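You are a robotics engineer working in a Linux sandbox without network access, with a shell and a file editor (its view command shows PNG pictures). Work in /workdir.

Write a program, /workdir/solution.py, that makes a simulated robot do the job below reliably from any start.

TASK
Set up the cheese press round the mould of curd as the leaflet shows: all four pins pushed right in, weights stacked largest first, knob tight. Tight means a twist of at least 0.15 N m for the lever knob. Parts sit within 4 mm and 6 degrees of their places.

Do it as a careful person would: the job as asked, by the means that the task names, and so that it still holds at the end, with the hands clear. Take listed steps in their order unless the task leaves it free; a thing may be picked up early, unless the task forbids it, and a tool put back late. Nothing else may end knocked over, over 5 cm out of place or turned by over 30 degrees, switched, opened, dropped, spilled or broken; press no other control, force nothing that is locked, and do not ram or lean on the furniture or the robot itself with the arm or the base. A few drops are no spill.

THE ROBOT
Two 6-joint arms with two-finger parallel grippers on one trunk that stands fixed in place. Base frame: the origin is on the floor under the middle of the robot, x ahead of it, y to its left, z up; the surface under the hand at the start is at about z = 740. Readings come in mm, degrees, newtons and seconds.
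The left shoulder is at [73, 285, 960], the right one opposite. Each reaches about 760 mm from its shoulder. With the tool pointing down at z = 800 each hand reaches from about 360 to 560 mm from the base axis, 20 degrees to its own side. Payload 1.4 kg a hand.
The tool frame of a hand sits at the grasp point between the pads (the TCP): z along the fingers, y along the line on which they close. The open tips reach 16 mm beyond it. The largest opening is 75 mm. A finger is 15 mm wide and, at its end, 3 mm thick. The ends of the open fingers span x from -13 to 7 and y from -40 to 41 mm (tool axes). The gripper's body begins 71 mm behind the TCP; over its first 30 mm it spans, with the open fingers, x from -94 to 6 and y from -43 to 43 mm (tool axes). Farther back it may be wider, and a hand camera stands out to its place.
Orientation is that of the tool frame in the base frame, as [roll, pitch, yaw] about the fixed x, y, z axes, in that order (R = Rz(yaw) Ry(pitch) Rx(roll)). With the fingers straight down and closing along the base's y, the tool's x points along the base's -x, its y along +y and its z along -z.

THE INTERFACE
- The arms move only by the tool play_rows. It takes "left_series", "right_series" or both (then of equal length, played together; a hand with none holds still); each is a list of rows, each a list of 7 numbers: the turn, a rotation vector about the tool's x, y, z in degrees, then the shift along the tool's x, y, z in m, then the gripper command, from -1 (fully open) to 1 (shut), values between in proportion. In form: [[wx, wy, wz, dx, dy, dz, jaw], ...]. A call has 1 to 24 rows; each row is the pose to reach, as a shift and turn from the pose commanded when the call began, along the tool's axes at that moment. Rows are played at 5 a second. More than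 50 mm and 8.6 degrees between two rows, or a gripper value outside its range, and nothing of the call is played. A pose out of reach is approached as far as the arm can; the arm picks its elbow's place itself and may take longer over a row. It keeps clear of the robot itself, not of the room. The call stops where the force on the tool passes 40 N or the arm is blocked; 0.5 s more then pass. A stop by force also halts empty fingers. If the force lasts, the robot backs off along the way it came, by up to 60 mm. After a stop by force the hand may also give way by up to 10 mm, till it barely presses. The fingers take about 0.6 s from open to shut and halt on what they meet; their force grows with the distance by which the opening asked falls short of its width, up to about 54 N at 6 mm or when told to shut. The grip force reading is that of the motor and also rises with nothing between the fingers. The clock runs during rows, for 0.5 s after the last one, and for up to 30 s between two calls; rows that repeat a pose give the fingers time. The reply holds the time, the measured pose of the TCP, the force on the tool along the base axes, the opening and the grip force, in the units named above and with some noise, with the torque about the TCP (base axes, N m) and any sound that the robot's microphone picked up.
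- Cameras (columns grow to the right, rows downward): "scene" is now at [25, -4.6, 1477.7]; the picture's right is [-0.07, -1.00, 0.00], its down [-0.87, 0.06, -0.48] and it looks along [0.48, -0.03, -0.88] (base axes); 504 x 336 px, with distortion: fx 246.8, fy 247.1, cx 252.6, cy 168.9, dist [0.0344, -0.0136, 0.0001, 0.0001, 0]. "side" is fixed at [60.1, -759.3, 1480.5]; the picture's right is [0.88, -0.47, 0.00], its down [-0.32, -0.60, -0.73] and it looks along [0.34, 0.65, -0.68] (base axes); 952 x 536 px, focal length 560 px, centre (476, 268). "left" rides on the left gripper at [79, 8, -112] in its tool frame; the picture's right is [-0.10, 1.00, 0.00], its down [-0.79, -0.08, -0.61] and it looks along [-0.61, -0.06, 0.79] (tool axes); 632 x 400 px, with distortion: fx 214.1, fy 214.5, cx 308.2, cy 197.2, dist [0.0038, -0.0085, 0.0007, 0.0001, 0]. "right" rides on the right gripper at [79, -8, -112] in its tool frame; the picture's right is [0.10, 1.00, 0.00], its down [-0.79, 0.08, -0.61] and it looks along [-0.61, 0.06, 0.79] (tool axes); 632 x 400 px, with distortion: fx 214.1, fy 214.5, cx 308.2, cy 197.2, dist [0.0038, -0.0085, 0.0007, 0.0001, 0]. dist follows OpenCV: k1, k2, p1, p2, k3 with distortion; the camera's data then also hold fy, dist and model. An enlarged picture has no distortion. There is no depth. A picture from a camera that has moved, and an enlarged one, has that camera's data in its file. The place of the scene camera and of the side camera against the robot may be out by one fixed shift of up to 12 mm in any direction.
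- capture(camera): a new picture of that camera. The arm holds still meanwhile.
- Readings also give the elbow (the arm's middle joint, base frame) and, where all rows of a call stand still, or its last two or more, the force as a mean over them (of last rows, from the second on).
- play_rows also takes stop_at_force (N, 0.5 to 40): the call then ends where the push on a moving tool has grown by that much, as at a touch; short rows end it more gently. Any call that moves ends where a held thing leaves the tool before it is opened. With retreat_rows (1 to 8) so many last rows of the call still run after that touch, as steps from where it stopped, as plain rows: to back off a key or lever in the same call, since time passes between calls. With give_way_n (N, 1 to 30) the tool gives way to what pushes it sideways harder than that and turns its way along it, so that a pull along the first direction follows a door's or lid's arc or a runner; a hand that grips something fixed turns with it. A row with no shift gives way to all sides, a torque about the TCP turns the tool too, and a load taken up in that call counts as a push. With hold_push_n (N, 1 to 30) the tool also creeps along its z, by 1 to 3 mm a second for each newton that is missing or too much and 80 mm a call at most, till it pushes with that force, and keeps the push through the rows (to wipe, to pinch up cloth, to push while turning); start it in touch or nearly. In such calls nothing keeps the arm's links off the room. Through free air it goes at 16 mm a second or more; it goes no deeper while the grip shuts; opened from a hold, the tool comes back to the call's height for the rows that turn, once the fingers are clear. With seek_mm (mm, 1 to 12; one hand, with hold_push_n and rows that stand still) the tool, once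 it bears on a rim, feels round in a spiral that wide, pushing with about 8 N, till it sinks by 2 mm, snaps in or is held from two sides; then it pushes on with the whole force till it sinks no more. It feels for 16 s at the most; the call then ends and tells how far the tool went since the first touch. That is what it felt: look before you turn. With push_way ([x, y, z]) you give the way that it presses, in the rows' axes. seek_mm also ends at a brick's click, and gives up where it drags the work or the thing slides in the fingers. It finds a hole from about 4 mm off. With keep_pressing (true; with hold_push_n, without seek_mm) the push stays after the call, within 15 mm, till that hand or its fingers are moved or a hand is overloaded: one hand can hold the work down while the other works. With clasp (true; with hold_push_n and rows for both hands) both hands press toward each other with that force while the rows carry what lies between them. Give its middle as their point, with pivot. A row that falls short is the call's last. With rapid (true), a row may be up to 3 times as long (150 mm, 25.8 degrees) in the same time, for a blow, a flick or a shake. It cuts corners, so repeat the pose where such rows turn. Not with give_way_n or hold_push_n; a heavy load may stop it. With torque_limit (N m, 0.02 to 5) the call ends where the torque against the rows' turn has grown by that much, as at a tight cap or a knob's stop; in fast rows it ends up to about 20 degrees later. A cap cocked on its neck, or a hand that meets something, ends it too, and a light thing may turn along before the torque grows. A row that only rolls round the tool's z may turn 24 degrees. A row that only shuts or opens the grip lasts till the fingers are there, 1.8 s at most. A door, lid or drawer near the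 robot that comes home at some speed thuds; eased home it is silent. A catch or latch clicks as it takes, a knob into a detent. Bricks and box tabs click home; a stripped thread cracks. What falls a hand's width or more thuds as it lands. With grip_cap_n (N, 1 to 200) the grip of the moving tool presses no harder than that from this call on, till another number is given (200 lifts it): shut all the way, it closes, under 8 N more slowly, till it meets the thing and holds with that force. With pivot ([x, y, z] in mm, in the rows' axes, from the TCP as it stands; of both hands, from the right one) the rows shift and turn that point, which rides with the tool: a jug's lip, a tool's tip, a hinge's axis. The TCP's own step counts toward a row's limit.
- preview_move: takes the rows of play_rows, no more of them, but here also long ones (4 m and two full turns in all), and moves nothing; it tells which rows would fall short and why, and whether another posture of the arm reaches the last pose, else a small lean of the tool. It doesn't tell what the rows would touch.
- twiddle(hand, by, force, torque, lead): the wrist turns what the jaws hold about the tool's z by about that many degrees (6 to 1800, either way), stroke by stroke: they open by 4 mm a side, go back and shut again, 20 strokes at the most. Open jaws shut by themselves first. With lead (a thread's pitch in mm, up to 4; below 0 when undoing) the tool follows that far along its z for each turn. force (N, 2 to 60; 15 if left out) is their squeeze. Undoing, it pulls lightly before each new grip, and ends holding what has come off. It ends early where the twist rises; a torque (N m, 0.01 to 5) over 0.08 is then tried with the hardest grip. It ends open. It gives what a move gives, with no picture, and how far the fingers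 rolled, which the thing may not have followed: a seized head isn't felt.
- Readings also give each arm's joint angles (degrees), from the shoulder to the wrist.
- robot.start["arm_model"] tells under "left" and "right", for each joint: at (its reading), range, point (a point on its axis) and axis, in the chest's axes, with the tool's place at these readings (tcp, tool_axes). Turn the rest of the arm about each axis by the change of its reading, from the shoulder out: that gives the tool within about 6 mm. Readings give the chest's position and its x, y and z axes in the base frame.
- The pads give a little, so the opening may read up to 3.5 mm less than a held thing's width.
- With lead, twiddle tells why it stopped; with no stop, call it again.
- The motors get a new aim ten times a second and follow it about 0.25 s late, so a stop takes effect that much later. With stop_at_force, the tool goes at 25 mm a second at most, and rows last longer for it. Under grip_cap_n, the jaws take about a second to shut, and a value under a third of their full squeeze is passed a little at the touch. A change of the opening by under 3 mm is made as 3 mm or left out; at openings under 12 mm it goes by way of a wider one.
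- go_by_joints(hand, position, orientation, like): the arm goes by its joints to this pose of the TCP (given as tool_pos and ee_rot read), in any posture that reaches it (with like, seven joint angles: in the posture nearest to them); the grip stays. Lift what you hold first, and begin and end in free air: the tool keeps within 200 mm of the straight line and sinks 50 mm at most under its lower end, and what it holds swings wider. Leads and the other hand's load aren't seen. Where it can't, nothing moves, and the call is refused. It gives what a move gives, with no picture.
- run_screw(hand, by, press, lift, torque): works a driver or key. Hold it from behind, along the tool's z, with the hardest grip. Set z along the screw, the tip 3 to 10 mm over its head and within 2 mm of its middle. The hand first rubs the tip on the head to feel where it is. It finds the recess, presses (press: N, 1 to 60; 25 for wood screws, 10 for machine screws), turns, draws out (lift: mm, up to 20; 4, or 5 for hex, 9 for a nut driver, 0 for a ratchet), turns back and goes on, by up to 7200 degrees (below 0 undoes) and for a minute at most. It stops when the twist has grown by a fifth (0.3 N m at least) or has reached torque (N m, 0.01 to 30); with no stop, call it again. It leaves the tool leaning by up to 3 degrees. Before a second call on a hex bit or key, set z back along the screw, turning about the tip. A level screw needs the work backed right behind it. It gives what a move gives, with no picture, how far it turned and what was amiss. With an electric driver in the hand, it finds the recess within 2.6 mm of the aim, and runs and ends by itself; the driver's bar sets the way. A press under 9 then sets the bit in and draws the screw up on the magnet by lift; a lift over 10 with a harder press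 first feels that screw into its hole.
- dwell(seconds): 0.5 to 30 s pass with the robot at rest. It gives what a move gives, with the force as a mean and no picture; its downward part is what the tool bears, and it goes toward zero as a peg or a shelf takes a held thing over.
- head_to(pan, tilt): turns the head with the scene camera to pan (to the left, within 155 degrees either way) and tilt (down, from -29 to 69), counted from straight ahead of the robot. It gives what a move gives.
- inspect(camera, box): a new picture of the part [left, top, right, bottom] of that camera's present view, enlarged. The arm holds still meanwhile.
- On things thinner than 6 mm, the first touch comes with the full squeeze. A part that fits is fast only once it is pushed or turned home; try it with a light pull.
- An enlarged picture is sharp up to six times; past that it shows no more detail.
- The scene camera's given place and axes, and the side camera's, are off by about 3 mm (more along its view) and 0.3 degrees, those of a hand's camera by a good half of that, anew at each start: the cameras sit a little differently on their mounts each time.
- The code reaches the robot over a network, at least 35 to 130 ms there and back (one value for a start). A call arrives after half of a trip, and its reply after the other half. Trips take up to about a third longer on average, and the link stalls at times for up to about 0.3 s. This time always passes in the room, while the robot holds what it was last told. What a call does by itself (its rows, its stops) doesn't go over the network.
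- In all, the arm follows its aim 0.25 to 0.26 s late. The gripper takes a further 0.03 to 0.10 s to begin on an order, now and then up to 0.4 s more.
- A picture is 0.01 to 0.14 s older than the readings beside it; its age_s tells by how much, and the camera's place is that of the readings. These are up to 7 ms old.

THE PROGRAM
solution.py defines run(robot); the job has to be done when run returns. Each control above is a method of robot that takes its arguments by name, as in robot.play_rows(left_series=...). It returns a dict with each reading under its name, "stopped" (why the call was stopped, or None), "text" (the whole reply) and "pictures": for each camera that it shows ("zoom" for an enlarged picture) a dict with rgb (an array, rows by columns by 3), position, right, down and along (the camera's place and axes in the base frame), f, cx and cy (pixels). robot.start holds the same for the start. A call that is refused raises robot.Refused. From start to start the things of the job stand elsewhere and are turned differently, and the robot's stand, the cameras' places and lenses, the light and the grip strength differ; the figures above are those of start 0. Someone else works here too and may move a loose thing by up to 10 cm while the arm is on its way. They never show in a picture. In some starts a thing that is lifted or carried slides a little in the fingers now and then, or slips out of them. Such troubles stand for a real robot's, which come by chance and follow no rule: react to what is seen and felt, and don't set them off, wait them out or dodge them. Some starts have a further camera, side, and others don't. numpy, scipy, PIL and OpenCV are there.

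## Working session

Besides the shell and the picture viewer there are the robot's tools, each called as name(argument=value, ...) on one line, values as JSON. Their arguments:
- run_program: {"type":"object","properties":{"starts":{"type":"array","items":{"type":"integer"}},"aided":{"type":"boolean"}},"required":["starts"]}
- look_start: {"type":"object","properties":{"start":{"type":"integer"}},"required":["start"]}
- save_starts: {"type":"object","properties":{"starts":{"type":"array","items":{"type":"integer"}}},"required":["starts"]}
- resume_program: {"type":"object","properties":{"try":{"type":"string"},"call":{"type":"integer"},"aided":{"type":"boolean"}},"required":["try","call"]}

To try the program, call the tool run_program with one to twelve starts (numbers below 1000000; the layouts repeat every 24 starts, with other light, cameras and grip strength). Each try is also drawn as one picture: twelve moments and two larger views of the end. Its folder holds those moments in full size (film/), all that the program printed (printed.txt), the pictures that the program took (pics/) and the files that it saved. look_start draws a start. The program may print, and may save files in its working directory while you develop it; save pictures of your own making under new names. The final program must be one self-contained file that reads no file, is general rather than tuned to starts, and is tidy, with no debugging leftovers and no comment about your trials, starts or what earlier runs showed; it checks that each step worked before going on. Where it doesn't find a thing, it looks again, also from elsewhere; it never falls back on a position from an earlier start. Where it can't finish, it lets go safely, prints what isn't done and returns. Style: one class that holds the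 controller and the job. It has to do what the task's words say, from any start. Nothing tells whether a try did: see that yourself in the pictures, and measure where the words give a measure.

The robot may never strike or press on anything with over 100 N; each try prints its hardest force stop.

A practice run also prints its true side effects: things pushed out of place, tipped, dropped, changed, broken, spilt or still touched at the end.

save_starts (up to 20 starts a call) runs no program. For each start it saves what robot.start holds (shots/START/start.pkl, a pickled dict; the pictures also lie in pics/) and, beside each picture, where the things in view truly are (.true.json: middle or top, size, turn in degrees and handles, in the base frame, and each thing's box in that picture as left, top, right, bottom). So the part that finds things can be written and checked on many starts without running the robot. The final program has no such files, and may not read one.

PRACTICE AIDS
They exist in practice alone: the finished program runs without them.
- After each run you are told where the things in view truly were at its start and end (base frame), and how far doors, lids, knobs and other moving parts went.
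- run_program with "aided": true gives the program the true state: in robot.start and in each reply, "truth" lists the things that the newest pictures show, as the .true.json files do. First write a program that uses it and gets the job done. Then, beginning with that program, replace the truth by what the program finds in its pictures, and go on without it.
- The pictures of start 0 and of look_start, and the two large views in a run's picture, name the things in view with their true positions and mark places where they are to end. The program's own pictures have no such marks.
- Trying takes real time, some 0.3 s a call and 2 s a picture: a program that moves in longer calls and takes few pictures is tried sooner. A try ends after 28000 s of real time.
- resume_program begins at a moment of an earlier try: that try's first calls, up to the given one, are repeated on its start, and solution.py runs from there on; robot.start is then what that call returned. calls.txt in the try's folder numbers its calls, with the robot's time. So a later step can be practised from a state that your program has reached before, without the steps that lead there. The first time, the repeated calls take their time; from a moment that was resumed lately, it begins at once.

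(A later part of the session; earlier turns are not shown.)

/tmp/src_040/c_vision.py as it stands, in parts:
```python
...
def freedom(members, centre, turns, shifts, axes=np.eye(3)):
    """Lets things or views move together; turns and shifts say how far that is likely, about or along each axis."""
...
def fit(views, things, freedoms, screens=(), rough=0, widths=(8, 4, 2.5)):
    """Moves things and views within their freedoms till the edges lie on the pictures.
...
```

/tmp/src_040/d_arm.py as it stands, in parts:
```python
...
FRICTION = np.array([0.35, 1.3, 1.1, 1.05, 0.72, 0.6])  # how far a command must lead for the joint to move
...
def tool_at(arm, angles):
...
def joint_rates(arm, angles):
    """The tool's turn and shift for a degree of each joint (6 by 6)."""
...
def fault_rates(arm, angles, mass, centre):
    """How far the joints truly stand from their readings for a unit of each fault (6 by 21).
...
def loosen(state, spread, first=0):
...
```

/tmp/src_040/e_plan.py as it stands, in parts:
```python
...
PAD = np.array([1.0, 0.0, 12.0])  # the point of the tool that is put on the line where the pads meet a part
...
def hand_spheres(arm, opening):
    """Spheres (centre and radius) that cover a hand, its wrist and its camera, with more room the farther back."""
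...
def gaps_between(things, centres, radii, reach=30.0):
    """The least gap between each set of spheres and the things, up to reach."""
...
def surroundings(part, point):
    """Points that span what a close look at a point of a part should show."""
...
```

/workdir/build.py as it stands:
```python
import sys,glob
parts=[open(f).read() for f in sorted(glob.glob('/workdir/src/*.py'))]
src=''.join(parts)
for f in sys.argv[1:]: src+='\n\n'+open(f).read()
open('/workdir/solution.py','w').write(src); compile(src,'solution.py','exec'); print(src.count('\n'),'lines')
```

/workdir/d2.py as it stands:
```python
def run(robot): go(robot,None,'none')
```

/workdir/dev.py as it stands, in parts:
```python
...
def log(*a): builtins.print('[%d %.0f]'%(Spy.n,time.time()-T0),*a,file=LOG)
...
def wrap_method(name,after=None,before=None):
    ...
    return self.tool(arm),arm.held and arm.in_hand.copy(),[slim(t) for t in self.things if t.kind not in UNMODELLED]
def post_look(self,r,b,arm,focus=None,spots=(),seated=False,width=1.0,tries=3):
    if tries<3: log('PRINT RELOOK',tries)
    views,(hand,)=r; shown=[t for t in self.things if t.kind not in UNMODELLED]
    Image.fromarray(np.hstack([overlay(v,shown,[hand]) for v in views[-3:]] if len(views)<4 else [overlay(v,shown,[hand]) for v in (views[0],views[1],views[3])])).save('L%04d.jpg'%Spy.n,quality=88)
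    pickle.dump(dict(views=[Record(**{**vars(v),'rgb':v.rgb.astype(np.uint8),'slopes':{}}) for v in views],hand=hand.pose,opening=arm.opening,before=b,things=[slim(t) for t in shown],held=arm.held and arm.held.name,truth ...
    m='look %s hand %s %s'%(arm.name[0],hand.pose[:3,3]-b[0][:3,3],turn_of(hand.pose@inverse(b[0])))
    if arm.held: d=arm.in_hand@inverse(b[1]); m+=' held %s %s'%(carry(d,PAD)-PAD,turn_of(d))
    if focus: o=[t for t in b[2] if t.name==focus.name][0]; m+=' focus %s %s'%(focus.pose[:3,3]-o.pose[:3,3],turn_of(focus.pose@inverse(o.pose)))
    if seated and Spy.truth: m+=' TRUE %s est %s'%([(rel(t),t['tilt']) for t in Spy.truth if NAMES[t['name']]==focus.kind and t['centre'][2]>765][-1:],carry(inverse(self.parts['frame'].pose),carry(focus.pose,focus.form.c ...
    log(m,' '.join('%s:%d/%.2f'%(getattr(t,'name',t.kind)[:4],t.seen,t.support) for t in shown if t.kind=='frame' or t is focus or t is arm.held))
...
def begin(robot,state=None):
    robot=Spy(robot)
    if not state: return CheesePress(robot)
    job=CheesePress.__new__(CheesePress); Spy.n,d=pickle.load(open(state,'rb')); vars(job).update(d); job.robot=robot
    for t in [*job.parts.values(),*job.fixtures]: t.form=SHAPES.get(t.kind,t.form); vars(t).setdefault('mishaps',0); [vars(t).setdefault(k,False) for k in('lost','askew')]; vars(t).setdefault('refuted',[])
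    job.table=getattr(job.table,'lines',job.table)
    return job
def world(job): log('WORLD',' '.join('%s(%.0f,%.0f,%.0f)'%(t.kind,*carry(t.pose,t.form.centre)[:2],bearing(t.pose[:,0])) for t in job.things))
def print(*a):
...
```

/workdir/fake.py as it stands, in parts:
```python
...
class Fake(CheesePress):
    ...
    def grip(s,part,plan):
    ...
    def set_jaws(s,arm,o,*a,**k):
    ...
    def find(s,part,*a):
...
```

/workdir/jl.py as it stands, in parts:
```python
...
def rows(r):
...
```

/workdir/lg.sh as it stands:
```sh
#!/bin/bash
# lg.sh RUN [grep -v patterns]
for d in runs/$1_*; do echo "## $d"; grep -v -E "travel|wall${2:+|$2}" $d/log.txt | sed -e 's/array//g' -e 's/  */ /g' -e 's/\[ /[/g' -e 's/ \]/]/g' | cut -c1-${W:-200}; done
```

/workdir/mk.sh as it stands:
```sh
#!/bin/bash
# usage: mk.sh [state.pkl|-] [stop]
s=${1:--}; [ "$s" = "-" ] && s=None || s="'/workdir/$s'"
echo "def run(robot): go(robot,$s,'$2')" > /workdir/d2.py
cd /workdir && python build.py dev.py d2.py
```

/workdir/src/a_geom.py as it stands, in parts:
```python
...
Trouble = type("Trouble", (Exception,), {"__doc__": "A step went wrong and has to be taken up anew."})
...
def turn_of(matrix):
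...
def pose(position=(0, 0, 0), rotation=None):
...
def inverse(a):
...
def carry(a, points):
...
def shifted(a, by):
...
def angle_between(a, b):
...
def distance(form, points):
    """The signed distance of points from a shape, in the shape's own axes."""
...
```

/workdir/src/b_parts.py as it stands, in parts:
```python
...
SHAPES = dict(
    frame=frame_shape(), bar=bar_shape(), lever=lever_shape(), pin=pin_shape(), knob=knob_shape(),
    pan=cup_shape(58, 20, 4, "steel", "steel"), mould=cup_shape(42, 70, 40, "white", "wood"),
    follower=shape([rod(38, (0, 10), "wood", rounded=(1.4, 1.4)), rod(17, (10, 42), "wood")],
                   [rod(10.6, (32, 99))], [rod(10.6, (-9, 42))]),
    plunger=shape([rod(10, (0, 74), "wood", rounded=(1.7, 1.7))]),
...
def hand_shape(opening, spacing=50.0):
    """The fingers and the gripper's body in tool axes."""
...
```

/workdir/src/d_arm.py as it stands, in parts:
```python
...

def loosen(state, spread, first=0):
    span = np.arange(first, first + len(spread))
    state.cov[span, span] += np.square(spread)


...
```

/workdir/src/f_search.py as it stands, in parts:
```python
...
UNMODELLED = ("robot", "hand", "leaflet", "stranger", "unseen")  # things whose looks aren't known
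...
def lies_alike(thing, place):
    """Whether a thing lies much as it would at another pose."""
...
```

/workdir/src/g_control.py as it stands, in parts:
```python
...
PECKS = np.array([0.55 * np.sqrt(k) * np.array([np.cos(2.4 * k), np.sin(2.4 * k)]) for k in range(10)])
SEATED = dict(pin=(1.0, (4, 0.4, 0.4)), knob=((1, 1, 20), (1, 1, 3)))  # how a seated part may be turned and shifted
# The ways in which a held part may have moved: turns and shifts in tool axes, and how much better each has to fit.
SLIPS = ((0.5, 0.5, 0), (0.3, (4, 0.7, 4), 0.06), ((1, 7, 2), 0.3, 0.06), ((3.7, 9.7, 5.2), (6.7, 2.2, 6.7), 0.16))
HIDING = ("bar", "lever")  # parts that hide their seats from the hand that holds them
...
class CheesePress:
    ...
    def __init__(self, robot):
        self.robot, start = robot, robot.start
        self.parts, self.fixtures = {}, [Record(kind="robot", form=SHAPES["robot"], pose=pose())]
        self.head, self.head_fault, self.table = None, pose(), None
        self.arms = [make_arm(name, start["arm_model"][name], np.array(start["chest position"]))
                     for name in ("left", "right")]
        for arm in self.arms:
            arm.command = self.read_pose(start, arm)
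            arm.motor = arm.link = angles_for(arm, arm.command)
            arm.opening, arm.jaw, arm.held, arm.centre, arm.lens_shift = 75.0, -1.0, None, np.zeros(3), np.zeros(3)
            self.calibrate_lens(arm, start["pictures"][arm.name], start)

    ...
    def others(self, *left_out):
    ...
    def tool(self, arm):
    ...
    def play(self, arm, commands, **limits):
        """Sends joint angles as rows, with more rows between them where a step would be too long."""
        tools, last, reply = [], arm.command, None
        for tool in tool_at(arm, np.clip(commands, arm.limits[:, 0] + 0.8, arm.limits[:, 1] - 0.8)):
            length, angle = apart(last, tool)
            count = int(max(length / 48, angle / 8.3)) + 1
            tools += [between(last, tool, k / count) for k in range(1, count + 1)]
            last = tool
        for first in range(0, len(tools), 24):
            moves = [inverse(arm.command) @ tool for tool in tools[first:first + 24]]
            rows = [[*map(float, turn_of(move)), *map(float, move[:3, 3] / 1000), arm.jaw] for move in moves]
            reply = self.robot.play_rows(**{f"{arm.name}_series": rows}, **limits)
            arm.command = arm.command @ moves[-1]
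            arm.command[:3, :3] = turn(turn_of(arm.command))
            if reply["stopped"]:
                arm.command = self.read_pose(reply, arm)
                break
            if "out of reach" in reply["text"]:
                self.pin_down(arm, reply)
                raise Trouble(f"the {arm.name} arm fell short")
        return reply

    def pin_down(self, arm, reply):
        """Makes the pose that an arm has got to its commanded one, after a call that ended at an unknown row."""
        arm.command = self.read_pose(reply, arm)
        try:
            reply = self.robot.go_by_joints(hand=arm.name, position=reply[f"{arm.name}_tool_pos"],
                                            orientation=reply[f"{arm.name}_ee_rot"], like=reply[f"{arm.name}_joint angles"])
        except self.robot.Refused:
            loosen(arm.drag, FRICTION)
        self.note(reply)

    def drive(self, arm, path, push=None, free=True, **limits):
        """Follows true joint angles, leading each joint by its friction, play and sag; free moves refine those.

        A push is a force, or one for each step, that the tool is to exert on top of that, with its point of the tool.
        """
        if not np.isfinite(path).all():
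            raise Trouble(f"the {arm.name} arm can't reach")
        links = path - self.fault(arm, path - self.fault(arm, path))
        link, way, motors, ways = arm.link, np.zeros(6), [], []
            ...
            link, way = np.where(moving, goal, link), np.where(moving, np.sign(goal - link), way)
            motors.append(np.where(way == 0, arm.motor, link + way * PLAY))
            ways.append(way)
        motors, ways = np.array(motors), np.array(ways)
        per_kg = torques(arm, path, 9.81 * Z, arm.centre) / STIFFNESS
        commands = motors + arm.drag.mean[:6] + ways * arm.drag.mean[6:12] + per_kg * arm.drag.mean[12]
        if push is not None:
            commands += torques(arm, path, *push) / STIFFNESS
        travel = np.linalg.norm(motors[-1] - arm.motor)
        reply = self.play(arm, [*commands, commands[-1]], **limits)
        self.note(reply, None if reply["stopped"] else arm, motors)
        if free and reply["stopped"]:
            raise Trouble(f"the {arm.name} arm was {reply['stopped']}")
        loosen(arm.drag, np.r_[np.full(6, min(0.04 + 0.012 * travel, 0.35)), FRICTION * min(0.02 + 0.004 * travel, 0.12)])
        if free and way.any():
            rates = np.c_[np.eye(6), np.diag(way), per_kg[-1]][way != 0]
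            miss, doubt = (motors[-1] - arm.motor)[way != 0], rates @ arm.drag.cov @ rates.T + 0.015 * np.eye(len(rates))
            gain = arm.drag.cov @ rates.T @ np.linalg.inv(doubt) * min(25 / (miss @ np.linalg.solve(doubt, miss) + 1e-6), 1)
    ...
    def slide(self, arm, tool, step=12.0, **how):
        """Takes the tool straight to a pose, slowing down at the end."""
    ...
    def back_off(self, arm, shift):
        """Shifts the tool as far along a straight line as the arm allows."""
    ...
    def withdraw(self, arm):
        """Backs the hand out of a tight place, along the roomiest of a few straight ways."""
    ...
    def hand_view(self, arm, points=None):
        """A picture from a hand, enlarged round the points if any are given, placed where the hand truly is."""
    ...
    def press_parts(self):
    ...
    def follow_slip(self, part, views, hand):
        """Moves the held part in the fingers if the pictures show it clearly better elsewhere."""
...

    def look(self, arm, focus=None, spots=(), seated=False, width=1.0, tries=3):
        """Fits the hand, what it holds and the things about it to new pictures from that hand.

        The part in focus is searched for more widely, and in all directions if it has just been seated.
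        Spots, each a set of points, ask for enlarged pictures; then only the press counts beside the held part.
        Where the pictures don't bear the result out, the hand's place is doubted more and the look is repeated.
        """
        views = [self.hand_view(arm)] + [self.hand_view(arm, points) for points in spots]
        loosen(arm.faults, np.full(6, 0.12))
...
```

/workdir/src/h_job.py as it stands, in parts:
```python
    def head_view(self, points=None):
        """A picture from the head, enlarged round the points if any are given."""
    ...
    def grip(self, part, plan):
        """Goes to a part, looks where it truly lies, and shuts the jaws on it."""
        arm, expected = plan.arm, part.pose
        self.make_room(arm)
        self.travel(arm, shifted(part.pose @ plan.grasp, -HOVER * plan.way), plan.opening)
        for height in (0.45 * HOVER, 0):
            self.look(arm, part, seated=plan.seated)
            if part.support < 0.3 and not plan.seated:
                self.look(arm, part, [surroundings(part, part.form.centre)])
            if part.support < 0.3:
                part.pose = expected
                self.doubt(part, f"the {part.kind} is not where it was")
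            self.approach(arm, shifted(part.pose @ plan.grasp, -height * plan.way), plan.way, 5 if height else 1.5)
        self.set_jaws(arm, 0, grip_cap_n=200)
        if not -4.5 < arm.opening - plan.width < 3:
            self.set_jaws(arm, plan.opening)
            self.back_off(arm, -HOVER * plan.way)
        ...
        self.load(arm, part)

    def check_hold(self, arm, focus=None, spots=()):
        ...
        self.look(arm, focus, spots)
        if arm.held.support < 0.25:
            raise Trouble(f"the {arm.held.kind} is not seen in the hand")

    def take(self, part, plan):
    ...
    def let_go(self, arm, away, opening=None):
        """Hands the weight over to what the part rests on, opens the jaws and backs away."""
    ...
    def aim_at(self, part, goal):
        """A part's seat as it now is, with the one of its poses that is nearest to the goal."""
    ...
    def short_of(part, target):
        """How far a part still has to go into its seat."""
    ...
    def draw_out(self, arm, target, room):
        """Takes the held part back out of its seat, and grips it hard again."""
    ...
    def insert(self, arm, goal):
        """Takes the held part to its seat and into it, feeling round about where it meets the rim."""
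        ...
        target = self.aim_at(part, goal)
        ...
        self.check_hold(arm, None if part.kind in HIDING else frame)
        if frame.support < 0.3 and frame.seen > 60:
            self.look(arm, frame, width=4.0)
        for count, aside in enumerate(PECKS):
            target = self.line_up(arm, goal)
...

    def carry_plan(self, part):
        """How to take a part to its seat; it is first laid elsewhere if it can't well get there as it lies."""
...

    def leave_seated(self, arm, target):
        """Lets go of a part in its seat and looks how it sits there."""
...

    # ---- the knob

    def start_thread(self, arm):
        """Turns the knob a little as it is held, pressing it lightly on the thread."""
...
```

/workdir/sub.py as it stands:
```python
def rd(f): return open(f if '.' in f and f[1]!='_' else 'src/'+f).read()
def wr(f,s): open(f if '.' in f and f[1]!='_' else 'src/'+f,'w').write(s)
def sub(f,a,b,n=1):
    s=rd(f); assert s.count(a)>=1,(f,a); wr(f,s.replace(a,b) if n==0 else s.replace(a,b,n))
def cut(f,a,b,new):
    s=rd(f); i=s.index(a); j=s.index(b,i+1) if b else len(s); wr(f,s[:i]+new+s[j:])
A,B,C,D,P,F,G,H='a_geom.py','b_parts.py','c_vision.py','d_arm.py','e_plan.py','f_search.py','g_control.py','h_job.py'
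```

```bash
cd /workdir && cp -r src /tmp/src_044 && cat > e1.py <<'E'
from sub import *
sub(D,'''    span = np.arange(first, first + len(spread))
    state.cov[span, span] += np.square(spread)
''','''    state.cov = state.cov + np.diag(np.pad(np.square(spread), (first, len(state.cov) - first - len(spread))))


def snapshot(records):
    return [(record, dict(vars(record))) for record in records]


def restore(saved):
    for record, values in saved:
        vars(record).update(values)
''')
sub(G,'''SEATED = dict(pin=(1.0, (4, 0.4, 0.4)), knob=((1, 1, 20), (1, 1, 3)))  # how a seated part may be turned and shifted
''','''# How a seated part may be turned and shifted.
SEATED = dict(pin=(1.0, (4, 0.4, 0.4)), plunger=(0.7, (1, 1, 3)), knob=((1, 1, 20), (1, 1, 3)))
# Why pictures may not fit: a shift of the press or offsets of the joints, and how much better each has to fit.
DOUBTS = ((0, 0, 0), (12, 0, 0.1), (0, 1.5, 0.11), (0, 2.5, 0.14))
SHOWN = dict(pin=0.22, frame=0.3, bar=0.55, lever=0.45)  # the share of its edges that a part shows at the least
''')
cut(G,'    def look(self',None,'''    def match(self, arm, hand, views, above, focus, seated, width):
        """Fits the hand, what it holds and the things about it to its pictures and to any from above.

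        The part in focus is searched for more widely, and in all directions if it has just been seated.
        Where there are enlarged pictures, only the press counts beside these parts. Gives how many edge points
        the surroundings should show, and how many of them are borne out.
        """
        before, press, held, close = hand.pose, self.press_parts(), [arm.held] * bool(arm.held), len(views) > 1
        rates = joint_rates(arm, arm.link) @ fault_rates(arm, arm.link, arm.drag.mean[12], arm.centre)
        prior = rates @ arm.faults.cov @ rates.T
        modes = np.linalg.cholesky(prior)
        freedoms = [Record(members=[*views, hand, *held], centre=before[:3, 3], modes=modes)]
        loose = [thing for thing in self.others(*press, *held) if (thing is focus if close else thing.kind not in UNMODELLED)]
        if focus:
            turns, shifts = (0, 0, min(300 / focus.form.radius, 8)), (3, 3, 0)
            if focus.askew:
                turns, shifts = (3, 3, turns[2]), 3
            if seated:
                turns, shifts = SEATED.get(focus.kind, (1.5, (1.5, 1.5, 3)))
            freedoms.append(freedom(press if focus.mounted and not seated else [focus], carry(focus.pose, focus.form.centre),
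                                    width * np.array(turns), width * np.array(shifts),
                                    focus.pose[:3, :3] if seated else np.eye(3)))
        rough = len(freedoms)
        freedoms += [freedom(held, carry(before, PAD), 0.5, 0.5)] * len(held)
        freedoms += [freedom([thing], thing.pose[:3, 3], (0, 0, 0.4), (0.8, 0.8, 0)) for thing in loose if thing is not focus]
        freedoms += [freedom([part], part.pose[:3, 3], 0, (0.6, 0.6, 0)) for part in press[1:] if part is not focus]
        if press and not close:
            freedoms.append(freedom(press, press[0].pose[:3, 3], (0, 0, 0.4), (0.8, 0.8, 0)))
        if above:
            freedoms.append(freedom(above, before[:3, 3], 0.3, 4))
            fit(above, press, freedoms[-1:], [hand, *held], 1, (6, 3))
        spread = fit(above + views, press + held + loose, freedoms, [hand, self.fixtures[0]], rough, (6, 4, 2.5))
        gain = arm.faults.cov @ rates.T @ np.linalg.inv(prior)
        for _ in range(3):
            now = self.tool(arm)
            arm.faults.mean = arm.faults.mean + gain @ np.r_[turn_of(hand.pose @ inverse(now)), (hand.pose - now)[:3, 3]]
        arm.faults.cov = arm.faults.cov - gain @ (prior - modes @ spread[:6, :6] @ modes.T) @ gain.T
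        if held:
            arm.in_hand = inverse(hand.pose) @ arm.held.pose
        around = press + [thing for thing in loose if thing is not focus]
        return sum(thing.seen for thing in around), sum(thing.seen * thing.support for thing in around)

    def look(self, arm, focus=None, spots=(), seated=False, width=1.0):
        """Corrects what is believed by new pictures from a hand; spots, each a set of points, ask for enlarged ones."""
        views, above = [self.hand_view(arm)] + [self.hand_view(arm, points) for points in spots], []
        hand, press = Record(kind="hand", form=hand_shape(arm.opening), pose=self.tool(arm)), self.press_parts()
        if arm.held:
            self.follow_slip(arm.held, views, hand)
            if spots and arm.held.kind in HIDING:
                above = [self.head_view(carry(arm.held.pose, list(itertools.product((-120, 120), (-30, 30), (-70, 30)))))]
        records = [arm, arm.faults, hand, *views, *above, *self.things]
        start, best = snapshot(records), Record(merit=-1)
        for shift, offset, handicap in DOUBTS:
            restore(start)
            loosen(arm.faults, np.repeat((0.12, offset), 6))
            if shift and press:
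                shifting = freedom(press, press[0].pose[:3, 3], (0, 0, shift / 3), (shift, shift, 0))
                fit(views[:1], press, [shifting], [hand, *self.others(*press)], 1, (6, 4))
            seen, borne = self.match(arm, hand, views, above, focus, seated, width)
            if borne / max(seen, 150) - handicap > best.merit:
                best = Record(merit=borne / max(seen, 150) - handicap, state=snapshot(records))
            if best.merit > 0.42 or seen < 150:
                break
        restore(best.state)
        return views, [hand]
''')
sub(D,'''def loosen(state, spread, first=0):
    state.cov = state.cov + np.diag(np.pad(np.square(spread), (first, len(state.cov) - first - len(spread))))''','''def loosen(state, spread):
    """Widens a belief in its first few values."""
    state.cov = state.cov + np.diag(np.pad(np.square(spread), (0, len(state.cov) - len(spread))))''')
sub(G,'''            loosen(arm.drag, FRICTION)''','''            loosen(arm.drag, FRICTION)''')
# clip near the robot's body
sub(G,'''        travel = np.linalg.norm(motors[-1] - arm.motor)
''','''        dodge = self.dodge(arm, commands)
        motors, commands = motors + dodge, commands + dodge
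        travel = np.linalg.norm(motors[-1] - arm.motor)
''')
sub(G,'''    def drive(self''','''    def dodge(self, arm, commands):
        """The changes to commands that shift the tool ahead where the robot would find it too near to its own body."""
        spheres, shifts = hand_spheres(arm, arm.opening), np.outer(np.arange(0, 21, 2), X)
        centres = np.array([carry(tool, spheres[:, :3]) for tool in tool_at(arm, commands)])[:, None] + shifts[:, None]
        clear = gaps_between(self.fixtures[:1], centres, spheres[:, 3]) > arm.berth
        return np.linalg.solve(joint_rates(arm, commands), np.pad(shifts[clear.argmax(1)], ((0, 0), (3, 0)))[..., None])[..., 0]

    def drive(self''')
sub(G,'''                self.pin_down(arm, reply)
''','''                arm.berth += 4 * ("robot's body" in reply["text"])
                self.pin_down(arm, reply)
''')
sub(G,'''            arm.opening, arm.jaw, arm.held, arm.centre, arm.lens_shift = 75.0, -1.0, None, np.zeros(3), np.zeros(3)
''','''            arm.opening, arm.jaw, arm.held, arm.berth = 75.0, -1.0, None, -4.0
            arm.centre, arm.lens_shift = np.zeros((2, 3))
''')
# grip thresholds
sub(H,'''        arm, expected = plan.arm, part.pose
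''','''        arm, expected = plan.arm, part.pose
        least = SHOWN.get(part.kind, 0.4) * (0.55 if any(lies_alike(part, place) for place in part.refuted) else 1)
''')
sub(H,'''            if part.support < 0.3 and not plan.seated:''','''            if part.support < least and not plan.seated:''')
sub(H,'''            if part.support < 0.3:
                part.pose = expected''','''            if part.support < least:
                part.pose = expected''')
sub(H,'''        if arm.held.support < 0.25:''','''        if arm.held.support < max(0.7 * SHOWN.get(arm.held.kind, 0), 0.24):''')
sub(H,'''        if frame.support < 0.3 and frame.seen > 60:
            self.look(arm, frame, width=4.0)
''','')
cut(H,'    def leave_seated','    # ---- the knob','''    def push_home(self, arm, target):
        """Lets go of a pin and pushes it right in with the shut fingers."""
        home = shifted(target.goal @ inverse(arm.in_hand), -4 * target.way)
        self.let_go(arm, -30 * target.way)
        self.set_jaws(arm, 0)
        self.slide(arm, home, 5, free=False)
        self.back_off(arm, -30 * target.way)
        self.back_off(arm, 60 * Z - 15 * target.way)

    def leave_seated(self, arm, target):
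        """Lets go of a part in its seat and looks how it sits there, a second time from farther off if it seems amiss."""
        part = arm.held
        if part.kind == "pin":
            self.push_home(arm, target)
        else:
            self.let_go(arm, -(target.depth + 25) * target.way)
        for again in (False, True):
            if again:
                self.withdraw(arm)
            part.pose = target.goal = self.aim_at(part, target.goal).goal
            self.look(arm, part, [surroundings(part, part.form.centre)] if part.form.radius < 45 else (), seated=True)
            if part.support > 0.25 and self.sits_right(part):
                return
        if part.support <= 0.25:
            self.find(part)

    def sits_right(self, part):
        target = self.aim_at(part, part.pose)
        off = np.linalg.norm(carry(part.pose, part.form.centre) - carry(target.goal, part.form.centre))
        return self.short_of(part, target) < 4 and off < 4.5 and angle_between(part.pose[:3, 2], target.goal[:3, 2]) < 6

    def mount(self, part):
        """Takes a part to its seat; one that is in it but not right in is seated anew."""
        if not self.sits_right(part):
            plan = self.carry_plan(part)
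            if plan.seated:
                self.grip(part, plan)
                self.draw_out(plan.arm, self.aim_at(part, plan.goal), 25)
            else:
                self.take(part, plan)
            target = self.insert(plan.arm, plan.goal)
            if part.kind == "knob":
                self.start_thread(plan.arm)
            self.leave_seated(plan.arm, target)
        if not self.sits_right(part):
            raise Trouble(f"the {part.kind} is not right in its place")
        part.pose, part.mounted = self.aim_at(part, part.pose).goal, True

''')
sub('dev.py',"def post_look(self,r,b,arm,focus=None,spots=(),seated=False,width=1.0,tries=3):\n    if tries<3: log('PRINT RELOOK',tries)\n","ML=[]\nwrap_method('match',lambda s,r,b,*a:ML.append('%d/%.2f'%(r[0],r[1]/max(r[0],1))))\ndef post_look(self,r,b,arm,focus=None,spots=(),seated=False,width=1.0):\n    if len(ML)>1: log('PRINT RELOOK',ML)\n    ML.clear()\n")
sub('dev.py',"    job.table=getattr(job.table,'lines',job.table)\n","    job.table=getattr(job.table,'lines',job.table)\n    for a in job.arms: vars(a).setdefault('berth',-4.0)\n")
open('dev.py','a').write('''wrap_method('dodge',lambda s,r,b,arm,c:r.any() and log('  dodge',(tool_at(arm,c+r)-tool_at(arm,c))[:,0,3].round()))
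wrap_method('push_home',lambda s,r,b,*a:log('  pushed'))
''')
E
python e1.py && grep -n "views\[-3:\]" dev.py | head -2; cat fake.py | head -70
```

```text
50:    Image.fromarray(np.hstack([overlay(v,shown,[hand]) for v in views[-3:]] if len(views)<4 else [overlay(v,shown,[hand]) for v in (views[0],views[1],views[3])])).save('L%04d.jpg'%Spy.n,quality=88)
"""offline kinematic stand-in: python fake.py layout|state.pkl ..."""
import sys,time,traceback
from lib import *
for _f in ('g_control','h_job'): pass
exec(open('src/g_control.py').read()+open('src/h_job.py').read())
st=pickle.load(open('shots/0/start.pkl','rb'))
class Fake(CheesePress):
    def __init__(s,arg):
        s.out=[]; s.rows=0
        if arg.endswith('.pkl'):
            vars(s).update(pickle.load(open(arg,'rb'))[1])
            for t in [*s.parts.values(),*s.fixtures]: t.form=SHAPES.get(t.kind,t.form); t.mishaps=0; t.lost=t.askew=False; t.refuted=[]
            s.table=getattr(s.table,'lines',s.table)
        else:
            s.parts,s.fixtures=true_world(int(arg)); fr=s.parts['frame'].pose[:3,3]
            s.fixtures.append(Record(kind='leaflet',form=SHAPES['leaflet'],pose=upright(fr+(225,0,0))))
            x0=s.parts['lever'].pose[0,3]-40; y=fr[1]+30
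            s.table=ConvexHull(np.array([(x0,y-700),(898,y-700),(898,y+620),(x0,y+620)])).equations
            s.arms=[make_arm(h,st['arm_model'][h],np.array(st['chest position'])) for h in('left','right')]
            for arm in s.arms:
                arm.motor=arm.link=angles_for(arm,aim((60,arm.side*560,980),arm.side*90,10))
                arm.opening,arm.jaw,arm.held,arm.centre=75.,-1.,None,np.zeros(3)
        for arm in s.arms: arm.faults.mean[:]=0
    def drive(s,arm,path,*a,**k):
        if not np.isfinite(path).all(): raise Trouble('cant reach')
        lw=leeway(arm,path).min()
        if lw<2: s.out.append('[LIMIT %.0f %s]'%(lw,sys._getframe(2).f_code.co_name))
        arm.motor=arm.link=path[-1].copy(); s.rows+=len(path)+4
        if arm.jaw<1: arm.opening=(1-arm.jaw)*37.5
        if arm.held: arm.held.pose=s.tool(arm)@arm.in_hand
    def plunge(s,arm,shift): s.drive(arm,line(arm,s.tool(arm),shifted(s.tool(arm),shift),1.6))
    def look(s,arm,*a,**k):
        for t in s.things: t.support=1; t.seen=100
        return [],[]
    def grip(s,part,plan):
        s.out.append('%s:%s%d/%.1f'%(part.name[:4],plan.arm.name[0].upper(),round(tilt_of(part.pose@plan.grasp)),plan.cost)); s.w=plan.width
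        return super().grip(part,plan)
    def set_jaws(s,arm,o,*a,**k):
        super().set_jaws(arm,o,*a,**k)
        if o==0: arm.opening=s.w
    def lay(s,arm,goal,*a):
        s.out.append('>(%d,%d,%d)'%(*goal[:2,3],bearing(goal[:,0]))); return super().lay(arm,goal,*a)
    def find(s,part,*a):
        lean=angle_between(part.pose[:3,2],Z); s.out.append('lean%d'%lean)
        part.pose=upright((*part.pose[:2,3],740),bearing(part.pose[:,0]))@lying(part.kind,0 if lean<60 else 80)
    def haul(s,frame,plan):
        r=super().haul(frame,plan); s.out.append('>(%d,%d,%d)'%(*frame.pose[:2,3],bearing(frame.pose[:,0]))); return r
def main(arg):
    t0=time.time(); j=Fake(arg)
    try:
        if not j.parts['frame'].mounted: j.place_frame(j.parts['frame'])
        for n in ORDER:
            if not j.parts[n].mounted: j.mount(j.parts[n])
        s=best_stroke(j.arms,j.parts['knob'],j.others(j.parts['knob'])); j.out.append('stroke %s%d/%d'%(s.arm.name[0],len(s.tools),tilt_of(s.tools[0])) if s else 'NOSTROKE')
    except Trouble as t:
        j.out.append('FAIL %s @%s'%(t,'/'.join(f.name for f in traceback.extract_tb(t.__traceback__)[1:])))
        tb=t.__traceback__
        while tb.tb_next: tb=tb.tb_next
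        j.loc=tb.tb_frame.f_locals
    print(arg.split('/')[-2] if '/' in arg else arg,' '.join(j.out),'| %.0fs cpu, %.0fs sim'%(time.time()-t0,j.rows/5),flush=True)
    return j
if __name__=='__main__':
    for a in sys.argv[1:]: main(a)
```

```bash
cd /workdir && OMP_NUM_THREADS=1 timeout 500 python fake.py 11 23 && ./mk.sh - none && python -c "import solution"; rm -f log.txt joints.pkl
```

```text
11 blac:R20/2.8 >(480,-390,0) fram:L50/1.2 >(475,-15,-119) pan:L30/1.1 moul:L25/1.3 foll:L30/1.1 bar:R40/2.9 pin0:R0/3.4 >(390,-210,-29) pin0:L40/1.5 pin1:R0/3.4 >(390,-210,-29) pin1:L40/1.5 plun:L35/1.2 leve:R30/4.6 pin2:R0/3.6 >(390,-210,-29) pin2:L40/1.6 pin3:R0/3.5 >(390,-210,-29) pin3:L40/1.6 blac:R30/1.3 red:R45/1.9 gree:R35/1.7 yell:R30/1.6 knob:R35/1.1 stroke r15/40 | 22s cpu, 764s sim
23 bar:R40/9.9 >(450,-210,150) fram:L50/11.6 >(445,299,161) fram:L30/2.9 >(444,300,-119) pan:L30/1.1 moul:L25/1.0 foll:L25/1.0 bar:L45/5.6 >(360,600,-90) bar:L30/2.0 pin0:L5/3.0 >(240,30,-90) pin0:L25/1.4 pin1:R0/3.2 >(390,-150,-29) pin1:L25/1.3 plun:L30/1.0 leve:L20/3.2 pin2:R0/3.4 >(390,-150,-29) pin2:L30/1.5 pin3:R0/3.4 >(360,-180,-29) pin3:L30/1.4 blac:L30/1.3 red:L50/2.8 gree:L40/1.7 yell:L35/1.6 knob:R50/3.4 stroke l16/40 | 39s cpu, 801s sim
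2286 lines
```

```bash
cd /workdir && ls runs/043_start131/S*pin2* runs/043_start128/S*; ./mk.sh $(ls runs/043_start131/S*_pin2.pkl) black
```

```text
runs/043_start128/S0007_frame.pkl
runs/043_start128/S0058_pan.pkl
runs/043_start128/S0080_mould.pkl
runs/043_start128/S0102_follower.pkl
runs/043_start128/S0126_bar.pkl
runs/043_start128/S0152_pin0.pkl
runs/043_start128/S0247_pin1.pkl
runs/043_start128/S0289_plunger.pkl
runs/043_start128/S0361_lever.pkl
runs/043_start131/S0351_pin2.pkl
2286 lines
```

resume_program(try="043_start131", call=351, aided=true)

```text
start 131: the program ran to its end; ended at 793 s after 63 calls; force stops 0; side effects: none; picture: runs/045_start131/film.png
truly, at the start (base frame, mm): press frame middle [474.0, 136.0, 850.0], turned -93.0 degrees; whey pan middle [533.0, 383.0, 750.0], turned 92.0 degrees; cheese mould middle [347.0, 392.0, 775.0], turned -95.0 degrees; follower disc middle [335.0, 559.0, 761.0], turned 81.0 degrees; guide bar middle [336.0, 187.0, 749.0], turned -86.0 degrees; plunger rod middle [435.0, 353.0, 777.0], turned 114.0 degrees; press lever middle [244.0, 269.0, 781.0], turned -87.0 degrees; steel pin middle [265.0, -125.0, 749.0], turned -75.0 degrees; steel pin middle [276.0, -165.0, 749.0], turned -75.0 degrees; steel pin middle [287.0, -205.0, 749.0], turned -75.0 degrees; steel pin middle [298.0, -245.0, 749.0], turned -75.0 degrees; black weight middle [336.0, -6.0, 746.0], turned 57.0 degrees; red weight middle [667.0, -179.0, 746.0], turned 141.0 degrees; green weight middle [576.0, -92.0, 746.0], turned 122.0 degrees; yellow weight middle [485.0, -232.0, 746.0], turned 118.0 degrees; lever knob middle [589.0, -306.0, 754.0], turned -82.0 degrees
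truly, at the end (base frame, mm): press frame middle [454.0, -12.0, 850.0], turned -112.0 degrees; whey pan middle [467.0, 14.0, 780.0], turned 13.0 degrees; cheese mould middle [468.0, 14.0, 809.0], turned 135.0 degrees; follower disc middle [468.0, 14.0, 835.0], turned -17.0 degrees; guide bar middle [466.0, 15.0, 884.0], turned -112.0 degrees; plunger rod middle [466.0, 14.0, 883.0], turned 94.0 degrees; press lever middle [463.0, 8.0, 961.0], turned -112.0 degrees; steel pin middle [265.0, -124.0, 749.0], turned -75.0 degrees; steel pin middle [276.0, -165.0, 749.0], turned -75.0 degrees; steel pin middle [429.0, -61.0, 897.0], turned -113.0 degrees; steel pin middle [494.0, 95.0, 897.0], turned -112.0 degrees; black weight middle [475.0, -331.0, 746.0], turned 12.0 degrees; red weight middle [667.0, -179.0, 746.0], turned 141.0 degrees; green weight middle [576.0, -92.0, 746.0], turned 122.0 degrees; yellow weight middle [485.0, -232.0, 746.0], turned 118.0 degrees; lever knob middle [589.0, -306.0, 754.0], turned -82.0 degrees
```

```bash
cd /workdir && W=260 ./lg.sh 045 "gate" | head -70
```

```text
## runs/045_start131
[351 773] ==== state pin2 t 691.0
[353 779] look r hand [-1.3 -1.7 -0.9] [-0.4 0.2 -0.1] focus [-1.1 -0.4 0.] [0. 0. 0.3] fram:41/0.94 pin2:75/0.54
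[355 783] look r hand [-0.4 -0.9 -0.2] [-0.1 0.1 -0.] focus [-0.1 0. 0.] [0. 0. -0.1] fram:45/0.91 pin2:86/0.51
[356 785] STOPPED None ["right hand out of reach, approached as far as the arm can: row 5 (row 5: the arm would meet the robot's body; short by 3.0 mm and 0.0 degrees)", "right joints allow a turn about the tool's z of: [100.0, 0.0]"]
[357 786] PRINT Mishap: the right arm fell short. @persist/mount/carry_plan/take/grip/approach/run_up/drive/play/play
[361 793] look r hand [-0.9 -1.2 -0.6] [-0.2 0.1 -0.] focus [0.1 0.1 0.] [0. 0. -0.5] fram:41/0.92 pin2:75/0.55
[363 798] look r hand [-0.4 -0.5 -0.1] [-0.1 0.1 -0.] focus [-0.1 -0.2 0.] [0. 0. -0.1] fram:47/0.92 pin2:86/0.60
[364 800] STOPPED None ["right hand out of reach, approached as far as the arm can: row 6 (row 6: the arm would meet the robot's body; short by 6.0 mm and 0.0 degrees)", "right joints allow a turn about the tool's z of: [100.0, -10.0]"]
[365 800] PRINT Mishap: the right arm fell short. @persist/mount/carry_plan/take/grip/approach/run_up/drive/play/play
[369 808] look r hand [-0.7 -0.9 -0.4] [-0.2 0.1 -0.] focus [-0.1 0.2 0.] [0. 0. 0.6] fram:45/0.94 pin2:75/0.52
[371 812] look r hand [-0.3 -0.5 -0.4] [-0.1 0. 0.] focus [-0.3 0.9 0.] [0. 0. 2.5] fram:45/0.90 pin2:85/0.56
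[372 815] STOPPED None ["right hand out of reach, approached as far as the arm can: row 7 (row 7: the arm would meet the robot's body; short by 6.0 mm and 0.0 degrees)", "right joints allow a turn about the tool's z of: [100.0, 0.0]"]
[373 816] PRINT Mishap: the right arm fell short. @persist/mount/carry_plan/take/grip/approach/run_up/drive/play/play
[377 823] look r hand [-0.7 -0.8 -0.4] [-0.2 0.1 -0.] focus [0.2 -0.7 0.] [0. 0. -2.3] fram:31/0.95 pin2:75/0.53
[379 828] look r hand [-0.3 -0.7 -0.2] [-0.1 0. -0.] focus [-0.1 0.6 0.] [0. 0. 1.9] fram:44/0.92 pin2:85/0.55
[380 830] STOPPED None ["right hand out of reach, approached as far as the arm can: row 7 (row 7: the arm would meet the robot's body; short by 5.0 mm and 0.0 degrees)", "right joints allow a turn about the tool's z of: [100.0, 0.0]"]
[381 831] PRINT Mishap: the right arm fell short. @persist/mount/carry_plan/take/grip/approach/run_up/drive/play/play
[385 838] look r hand [-0.8 -0.8 -0.4] [-0.2 0.1 -0.1] focus [0.3 -0.8 0.] [0. 0. -2.1] fram:32/0.89 pin2:75/0.51
[387 842] look r hand [-0.1 -0.4 -0.2] [-0.1 -0. 0.] focus [-0.3 0.6 0.] [0. 0. 1.3] fram:45/0.88 pin2:85/0.55
[388 845] STOPPED None ["right hand out of reach, approached as far as the arm can: row 6 (row 6: the arm would meet the robot's body; short by 3.0 mm and 0.0 degrees)", "right joints allow a turn about the tool's z of: [100.0, -10.0]"]
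[389 845] PRINT Mishap: the right arm fell short. @persist/mount/carry_plan/take/grip/approach/run_up/drive/play/play
[393 853] look r hand [-0.8 -0.8 -0.4] [-0.2 0.1 -0.] focus [0.2 -0.1 0.] [0. 0. -0.2] fram:36/0.94 pin2:75/0.47
[395 857] look r hand [-0. -0.6 -0.3] [-0.1 0. -0.1] focus [-0.2 0.9 0.] [0. 0. 1.1] fram:42/0.91 pin2:85/0.53
[396 859] STOPPED None ["right hand out of reach, approached as far as the arm can: row 6 (row 6: the arm would meet the robot's body; short by 4.0 mm and 0.0 degrees)", "right joints allow a turn about the tool's z of: [100.0, 0.0]"]
[397 860] PRINT Mishap: the right arm fell short. @persist/mount/carry_plan/take/grip/approach/run_up/drive/play/play
[401 867] look r hand [-0.5 -0.4 -0.2] [-0.1 0.1 -0.1] focus [0.5 -1.4 0.] [0. 0. -2.5] fram:33/0.94 pin2:75/0.52
[403 872] look r hand [-0.4 -0.5 -0.3] [-0.1 0. 0.] focus [-0.5 0.5 0.] [0. 0. 0.7] fram:45/0.92 pin2:85/0.57
[404 874] STOPPED None ["right hand out of reach, approached as far as the arm can: row 6 (row 6: the arm would meet the robot's body; short by 5.0 mm and 0.0 degrees)", "right joints allow a turn about the tool's z of: [100.0, 0.0]"]
[405 875] PRINT Mishap: the right arm fell short. @persist/mount/carry_plan/take/grip/approach/run_up/drive/play/play
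[409 883] look r hand [-0.6 -0.6 -0.3] [-0.2 0. 0.] focus [0.4 0.1 0.] [0. 0. 0.3] fram:40/0.92 pin2:75/0.53
[411 887] look r hand [-0.1 -0.4 -0.2] [-0.1 0. -0.] focus [-0.3 0.3 0.] [0. 0. 1.2] fram:44/0.89 pin2:85/0.55
[412 889] STOPPED None ["right hand out of reach, approached as far as the arm can: row 7 (row 7: the arm would meet the robot's body; short by 5.0 mm and 0.0 degrees)", "right joints allow a turn about the tool's z of: [100.0, 0.0]"]
[413 890] PRINT Mishap: the right arm fell short. @persist/mount/carry_plan/take/grip/approach/run_up/drive/play/play
[413 890] dodge [0. 12. 0. 0. 0. 0. 0. 0. 0. 0. 0. 0. 0. 0. 0. 0. 0. 0.]
[414 895] PRINT Not done: fitting the pin2, fitting the pin3, fitting the black, fitting the red, fitting the green, fitting the yellow, fitting the knob, tightening the knob. 
[414 895] RSS 175 cpu 14 t 792.6
```

```bash
cd /workdir && cat > t52.py <<'E'
from jl import *
fx=[Record(kind='robot',form=SHAPES['robot'],pose=pose())]
for r,ns in (('45.131',(354,356,364,372)),('43.131',(155,163,169,170,171,228,236,242,243,244))):
  for d in rows(r):
    if d['n'] in ns:
        a=ARMS[d['arm']]; sp=hand_spheres(a,32); print(r,d['n'],'m1',d['m1'].round(1),tool_at(a,d['m1'])[:3,3].round(1))
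        for q in d['cmds']:
            t=tool_at(a,q); c=carry(t,sp[:,:3]); g=distance(SHAPES['robot'],c)-sp[:,3]
            print('   ',q.round(1),t[:3,3].round(1),'tilt %.1f'%angle_between(t[:3,2],-Z),'gap %.1f'%g.min(),sp[g.argmin()].round(),c[g.argmin()].round())
E
OMP_NUM_THREADS=1 python t52.py | cut -c1-170 | head -90
```

```text
45.131 354 m1 [ 34.1  14.3 124.9  35.3  -0.2  19.1] [ 244.  -159.1  781.5]
    [ 33.2  11.3 123.8  40.6  -1.5  18. ] [ 244.2 -168.8  797. ] tilt 4.5 gap 38.3 [  87.   -8. -122.   26.] [ 153. -201.  912.]
    [ 32.8  12.6 124.3  38.5  -2.   17.2] [ 247.2 -170.8  790.2] tilt 5.0 gap 30.7 [  87.   -8. -122.   26.] [ 155. -204.  904.]
    [ 32.8  12.6 124.3  38.5  -2.   17.2] [ 247.2 -170.8  790.2] tilt 5.0 gap 30.7 [  87.   -8. -122.   26.] [ 155. -204.  904.]
    [ 34.   12.9 124.5  38.   -0.3  18.6] [ 241.6 -162.1  788.8] tilt 4.6 gap 29.9 [  87.   -8. -122.   26.] [ 152. -198.  903.]
    [ 34.1  13.5 124.7  37.2  -0.1  18.9] [ 241.  -161.   785.6] tilt 4.6 gap 26.8 [  87.   -8. -122.   26.] [ 151. -197.  900.]
    [ 34.2  14.1 124.9  36.3   0.1  19.1] [ 240.2 -159.8  782.5] tilt 4.7 gap 23.7 [  87.   -8. -122.   26.] [ 151. -196.  897.]
    [ 34.3  14.7 125.1  35.5   0.3  19.3] [ 239.6 -158.9  779.8] tilt 4.7 gap 21.1 [  87.   -8. -122.   26.] [ 150. -195.  895.]
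    [ 34.4  15.1 125.3  35.    0.5  19.5] [ 239.1 -158.2  777.9] tilt 4.7 gap 19.2 [  87.   -8. -122.   26.] [ 150. -195.  893.]
    [ 34.4  15.3 125.4  34.7   0.5  19.5] [ 238.8 -157.9  776.8] tilt 4.7 gap 18.2 [  87.   -8. -122.   26.] [ 149. -194.  892.]
    [ 34.4  15.3 125.4  34.7   0.5  19.5] [ 238.8 -157.9  776.8] tilt 4.7 gap 18.2 [  87.   -8. -122.   26.] [ 149. -194.  892.]
43.131 169 m1 [ 15.4  16.8 123.5  39.8  -0.8  -1.3] [ 266.4 -246.6  778.5]
    [ 14.5  13.4 122.1  45.   -2.   -2.5] [ 267.2 -254.3  796.9] tilt 2.0 gap 48.8 [  87.   -8. -122.   26.] [ 186. -283.  920.]
    [ 14.4  14.9 123.   43.   -2.7  -3. ] [ 265.5 -257.8  788.5] tilt 2.9 gap 41.0 [  87.   -8. -122.   26.] [ 185. -285.  912.]
    [ 14.4  14.9 123.   43.   -2.7  -3. ] [ 265.5 -257.8  788.5] tilt 2.9 gap 41.0 [  87.   -8. -122.   26.] [ 185. -285.  912.]
    [ 15.3  15.2 123.1  42.5  -1.1  -1.6] [ 263.4 -249.3  786.6] tilt 1.4 gap 38.5 [  87.   -8. -122.   26.] [ 184. -279.  910.]
    [ 15.4  15.9 123.3  41.7  -0.9  -1.3] [ 263.  -248.   783.4] tilt 1.3 gap 35.2 [  87.   -8. -122.   26.] [ 183. -278.  907.]
    [ 15.5  16.5 123.6  40.8  -0.7  -1.1] [ 262.5 -246.8  780.1] tilt 1.1 gap 32.0 [  87.   -8. -122.   26.] [ 183. -277.  904.]
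    [ 15.6  17.  123.8  40.1  -0.5  -0.9] [ 262.1 -245.7  777.3] tilt 1.0 gap 29.1 [  87.   -8. -122.   26.] [ 183. -277.  901.]
    [ 15.7  17.4 123.9  39.6  -0.3  -0.7] [ 261.8 -245.   775.4] tilt 0.9 gap 27.2 [  87.   -8. -122.   26.] [ 182. -276.  899.]
    [ 15.8  17.6 124.   39.3  -0.3  -0.7] [ 261.6 -244.5  774.3] tilt 0.9 gap 26.0 [  87.   -8. -122.   26.] [ 182. -276.  898.]
    [ 15.8  17.6 124.   39.3  -0.3  -0.7] [ 261.6 -244.5  774.3] tilt 0.9 gap 26.0 [  87.   -8. -122.   26.] [ 182. -276.  898.]
43.131 171 m1 [ 15.   21.8 124.3  34.   -0.7   0.6] [ 268.  -246.1  755.6]
    [ 14.   19.7 123.3  36.9  -2.4   0. ] [ 272.8 -254.4  766.7] tilt 2.5 gap 20.2 [  87.   -8. -122.   26.] [ 189. -278.  889.]
    [ 14.   19.7 123.3  36.9  -2.4   0. ] [ 272.8 -254.4  766.7] tilt 2.5 gap 20.2 [  87.   -8. -122.   26.] [ 189. -278.  889.]
    [ 14.8  20.1 124.1  36.4  -0.8   0.1] [ 265.4 -248.2  763.5] tilt 1.0 gap 16.2 [  87.   -8. -122.   26.] [ 184. -276.  887.]
    [ 15.   20.8 124.3  35.6  -0.6   0.4] [ 264.6 -247.   760.2] tilt 0.9 gap 13.0 [  87.   -8. -122.   26.] [ 184. -275.  883.]
    [ 15.1  21.5 124.5  34.8  -0.4   0.6] [ 263.8 -245.8  756.8] tilt 0.8 gap 9.7 [  87.   -8. -122.   26.] [ 183. -274.  880.]
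    [ 15.2  22.1 124.7  34.   -0.2   0.8] [ 263.1 -244.8  753.9] tilt 0.8 gap 6.9 [  87.   -8. -122.   26.] [ 182. -273.  877.]
    [ 15.3  22.5 124.8  33.5  -0.    1. ] [ 262.6 -244.1  751.9] tilt 0.8 gap 4.9 [  87.   -8. -122.   26.] [ 182. -273.  875.]
    [ 15.3  22.7 124.9  33.2   0.    1.1] [ 262.2 -243.7  750.8] tilt 0.8 gap 3.8 [  87.   -8. -122.   26.] [ 182. -273.  874.]
    [ 15.3  22.7 124.9  33.2   0.    1.1] [ 262.2 -243.7  750.8] tilt 0.8 gap 3.8 [  87.   -8. -122.   26.] [ 182. -273.  874.]
43.131 242 m1 [ 24.8  17.5 122.5  40.1   0.3  10.5] [ 254.  -200.6  778.2]
    [ 23.7  14.  121.6  45.1  -1.    9.1] [ 254.2 -210.2  796.1] tilt 1.2 gap 45.7 [  87.   -8. -122.   26.] [ 173. -238.  919.]
    [ 23.2  15.5 122.3  43.1  -1.3   9.8] [ 254.5 -212.9  787.8] tilt 1.6 gap 37.5 [  87.   -8. -122.   26.] [ 172. -238.  911.]
    [ 23.2  15.5 122.3  43.1  -1.3   9.8] [ 254.5 -212.9  787.8] tilt 1.6 gap 37.5 [  87.   -8. -122.   26.] [ 172. -238.  911.]
    [ 24.5  15.8 122.4  42.6   0.3   9.9] [ 250.6 -204.4  786.2] tilt 0.9 gap 36.1 [  87.   -8. -122.   26.] [ 170. -234.  910.]
    [ 24.6  16.4 122.6  41.8   0.5  10.1] [ 250.1 -203.2  783.1] tilt 1.0 gap 32.9 [  87.   -8. -122.   26.] [ 170. -233.  906.]
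    [ 24.7  17.  122.9  41.    0.7  10.4] [ 249.5 -202.   779.9] tilt 1.1 gap 29.8 [  87.   -8. -122.   26.] [ 169. -232.  903.]
    [ 24.8  17.6 123.   40.2   0.9  10.6] [ 249.  -201.   777.2] tilt 1.2 gap 27.0 [  87.   -8. -122.   26.] [ 169. -231.  901.]
    [ 24.9  17.9 123.2  39.7   1.1  10.7] [ 248.6 -200.3  775.3] tilt 1.3 gap 25.1 [  87.   -8. -122.   26.] [ 169. -231.  899.]
    [ 24.9  18.2 123.3  39.4   1.1  10.8] [ 248.4 -199.9  774.2] tilt 1.4 gap 24.0 [  87.   -8. -122.   26.] [ 169. -230.  898.]
    [ 24.9  18.2 123.3  39.4   1.1  10.8] [ 248.4 -199.9  774.2] tilt 1.4 gap 24.0 [  87.   -8. -122.   26.] [ 169. -230.  898.]
43.131 244 m1 [ 24.5  21.8 124.   33.7   0.6   9.7] [ 255.3 -200.8  755.8]
    [ 23.2  20.  123.5  36.8  -1.2   7.9] [ 257.3 -213.1  765.1] tilt 1.3 gap 14.6 [  87.   -8. -122.   26.] [ 175. -241.  888.]
    [ 23.2  20.  123.5  36.8  -1.2   7.9] [ 257.3 -213.1  765.1] tilt 1.3 gap 14.6 [  87.   -8. -122.   26.] [ 175. -241.  888.]
    [ 24.3  20.4 123.6  36.4   0.4   9.3] [ 253.1 -203.8  763.5] tilt 0.5 gap 12.8 [  87.   -8. -122.   26.] [ 172. -235.  886.]
    [ 24.5  21.  123.8  35.6   0.6   9.5] [ 252.2 -202.8  760.2] tilt 0.7 gap 9.6 [  87.   -8. -122.   26.] [ 172. -234.  883.]
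    [ 24.6  21.7 124.   34.8   0.8   9.8] [ 251.3 -201.7  757. ] tilt 0.9 gap 6.3 [  87.   -8. -122.   26.] [ 171. -233.  880.]
    [ 24.7  22.3 124.1  34.    1.   10. ] [ 250.4 -200.8  754.1] tilt 1.1 gap 3.5 [  87.   -8. -122.   26.] [ 170. -232.  877.]
    [ 24.8  22.7 124.2  33.5   1.2  10.2] [ 249.8 -200.2  752.2] tilt 1.3 gap 1.6 [  87.   -8. -122.   26.] [ 170. -232.  875.]
    [ 24.8  23.  124.3  33.2   1.3  10.2] [ 249.5 -199.9  751. ] tilt 1.4 gap 0.5 [  87.   -8. -122.   26.] [ 169. -231.  874.]
    [ 24.8  23.  124.3  33.2   1.3  10.2] [ 249.5 -199.9  751. ] tilt 1.4 gap 0.5 [  87.   -8. -122.   26.] [ 169. -231.  874.]
```

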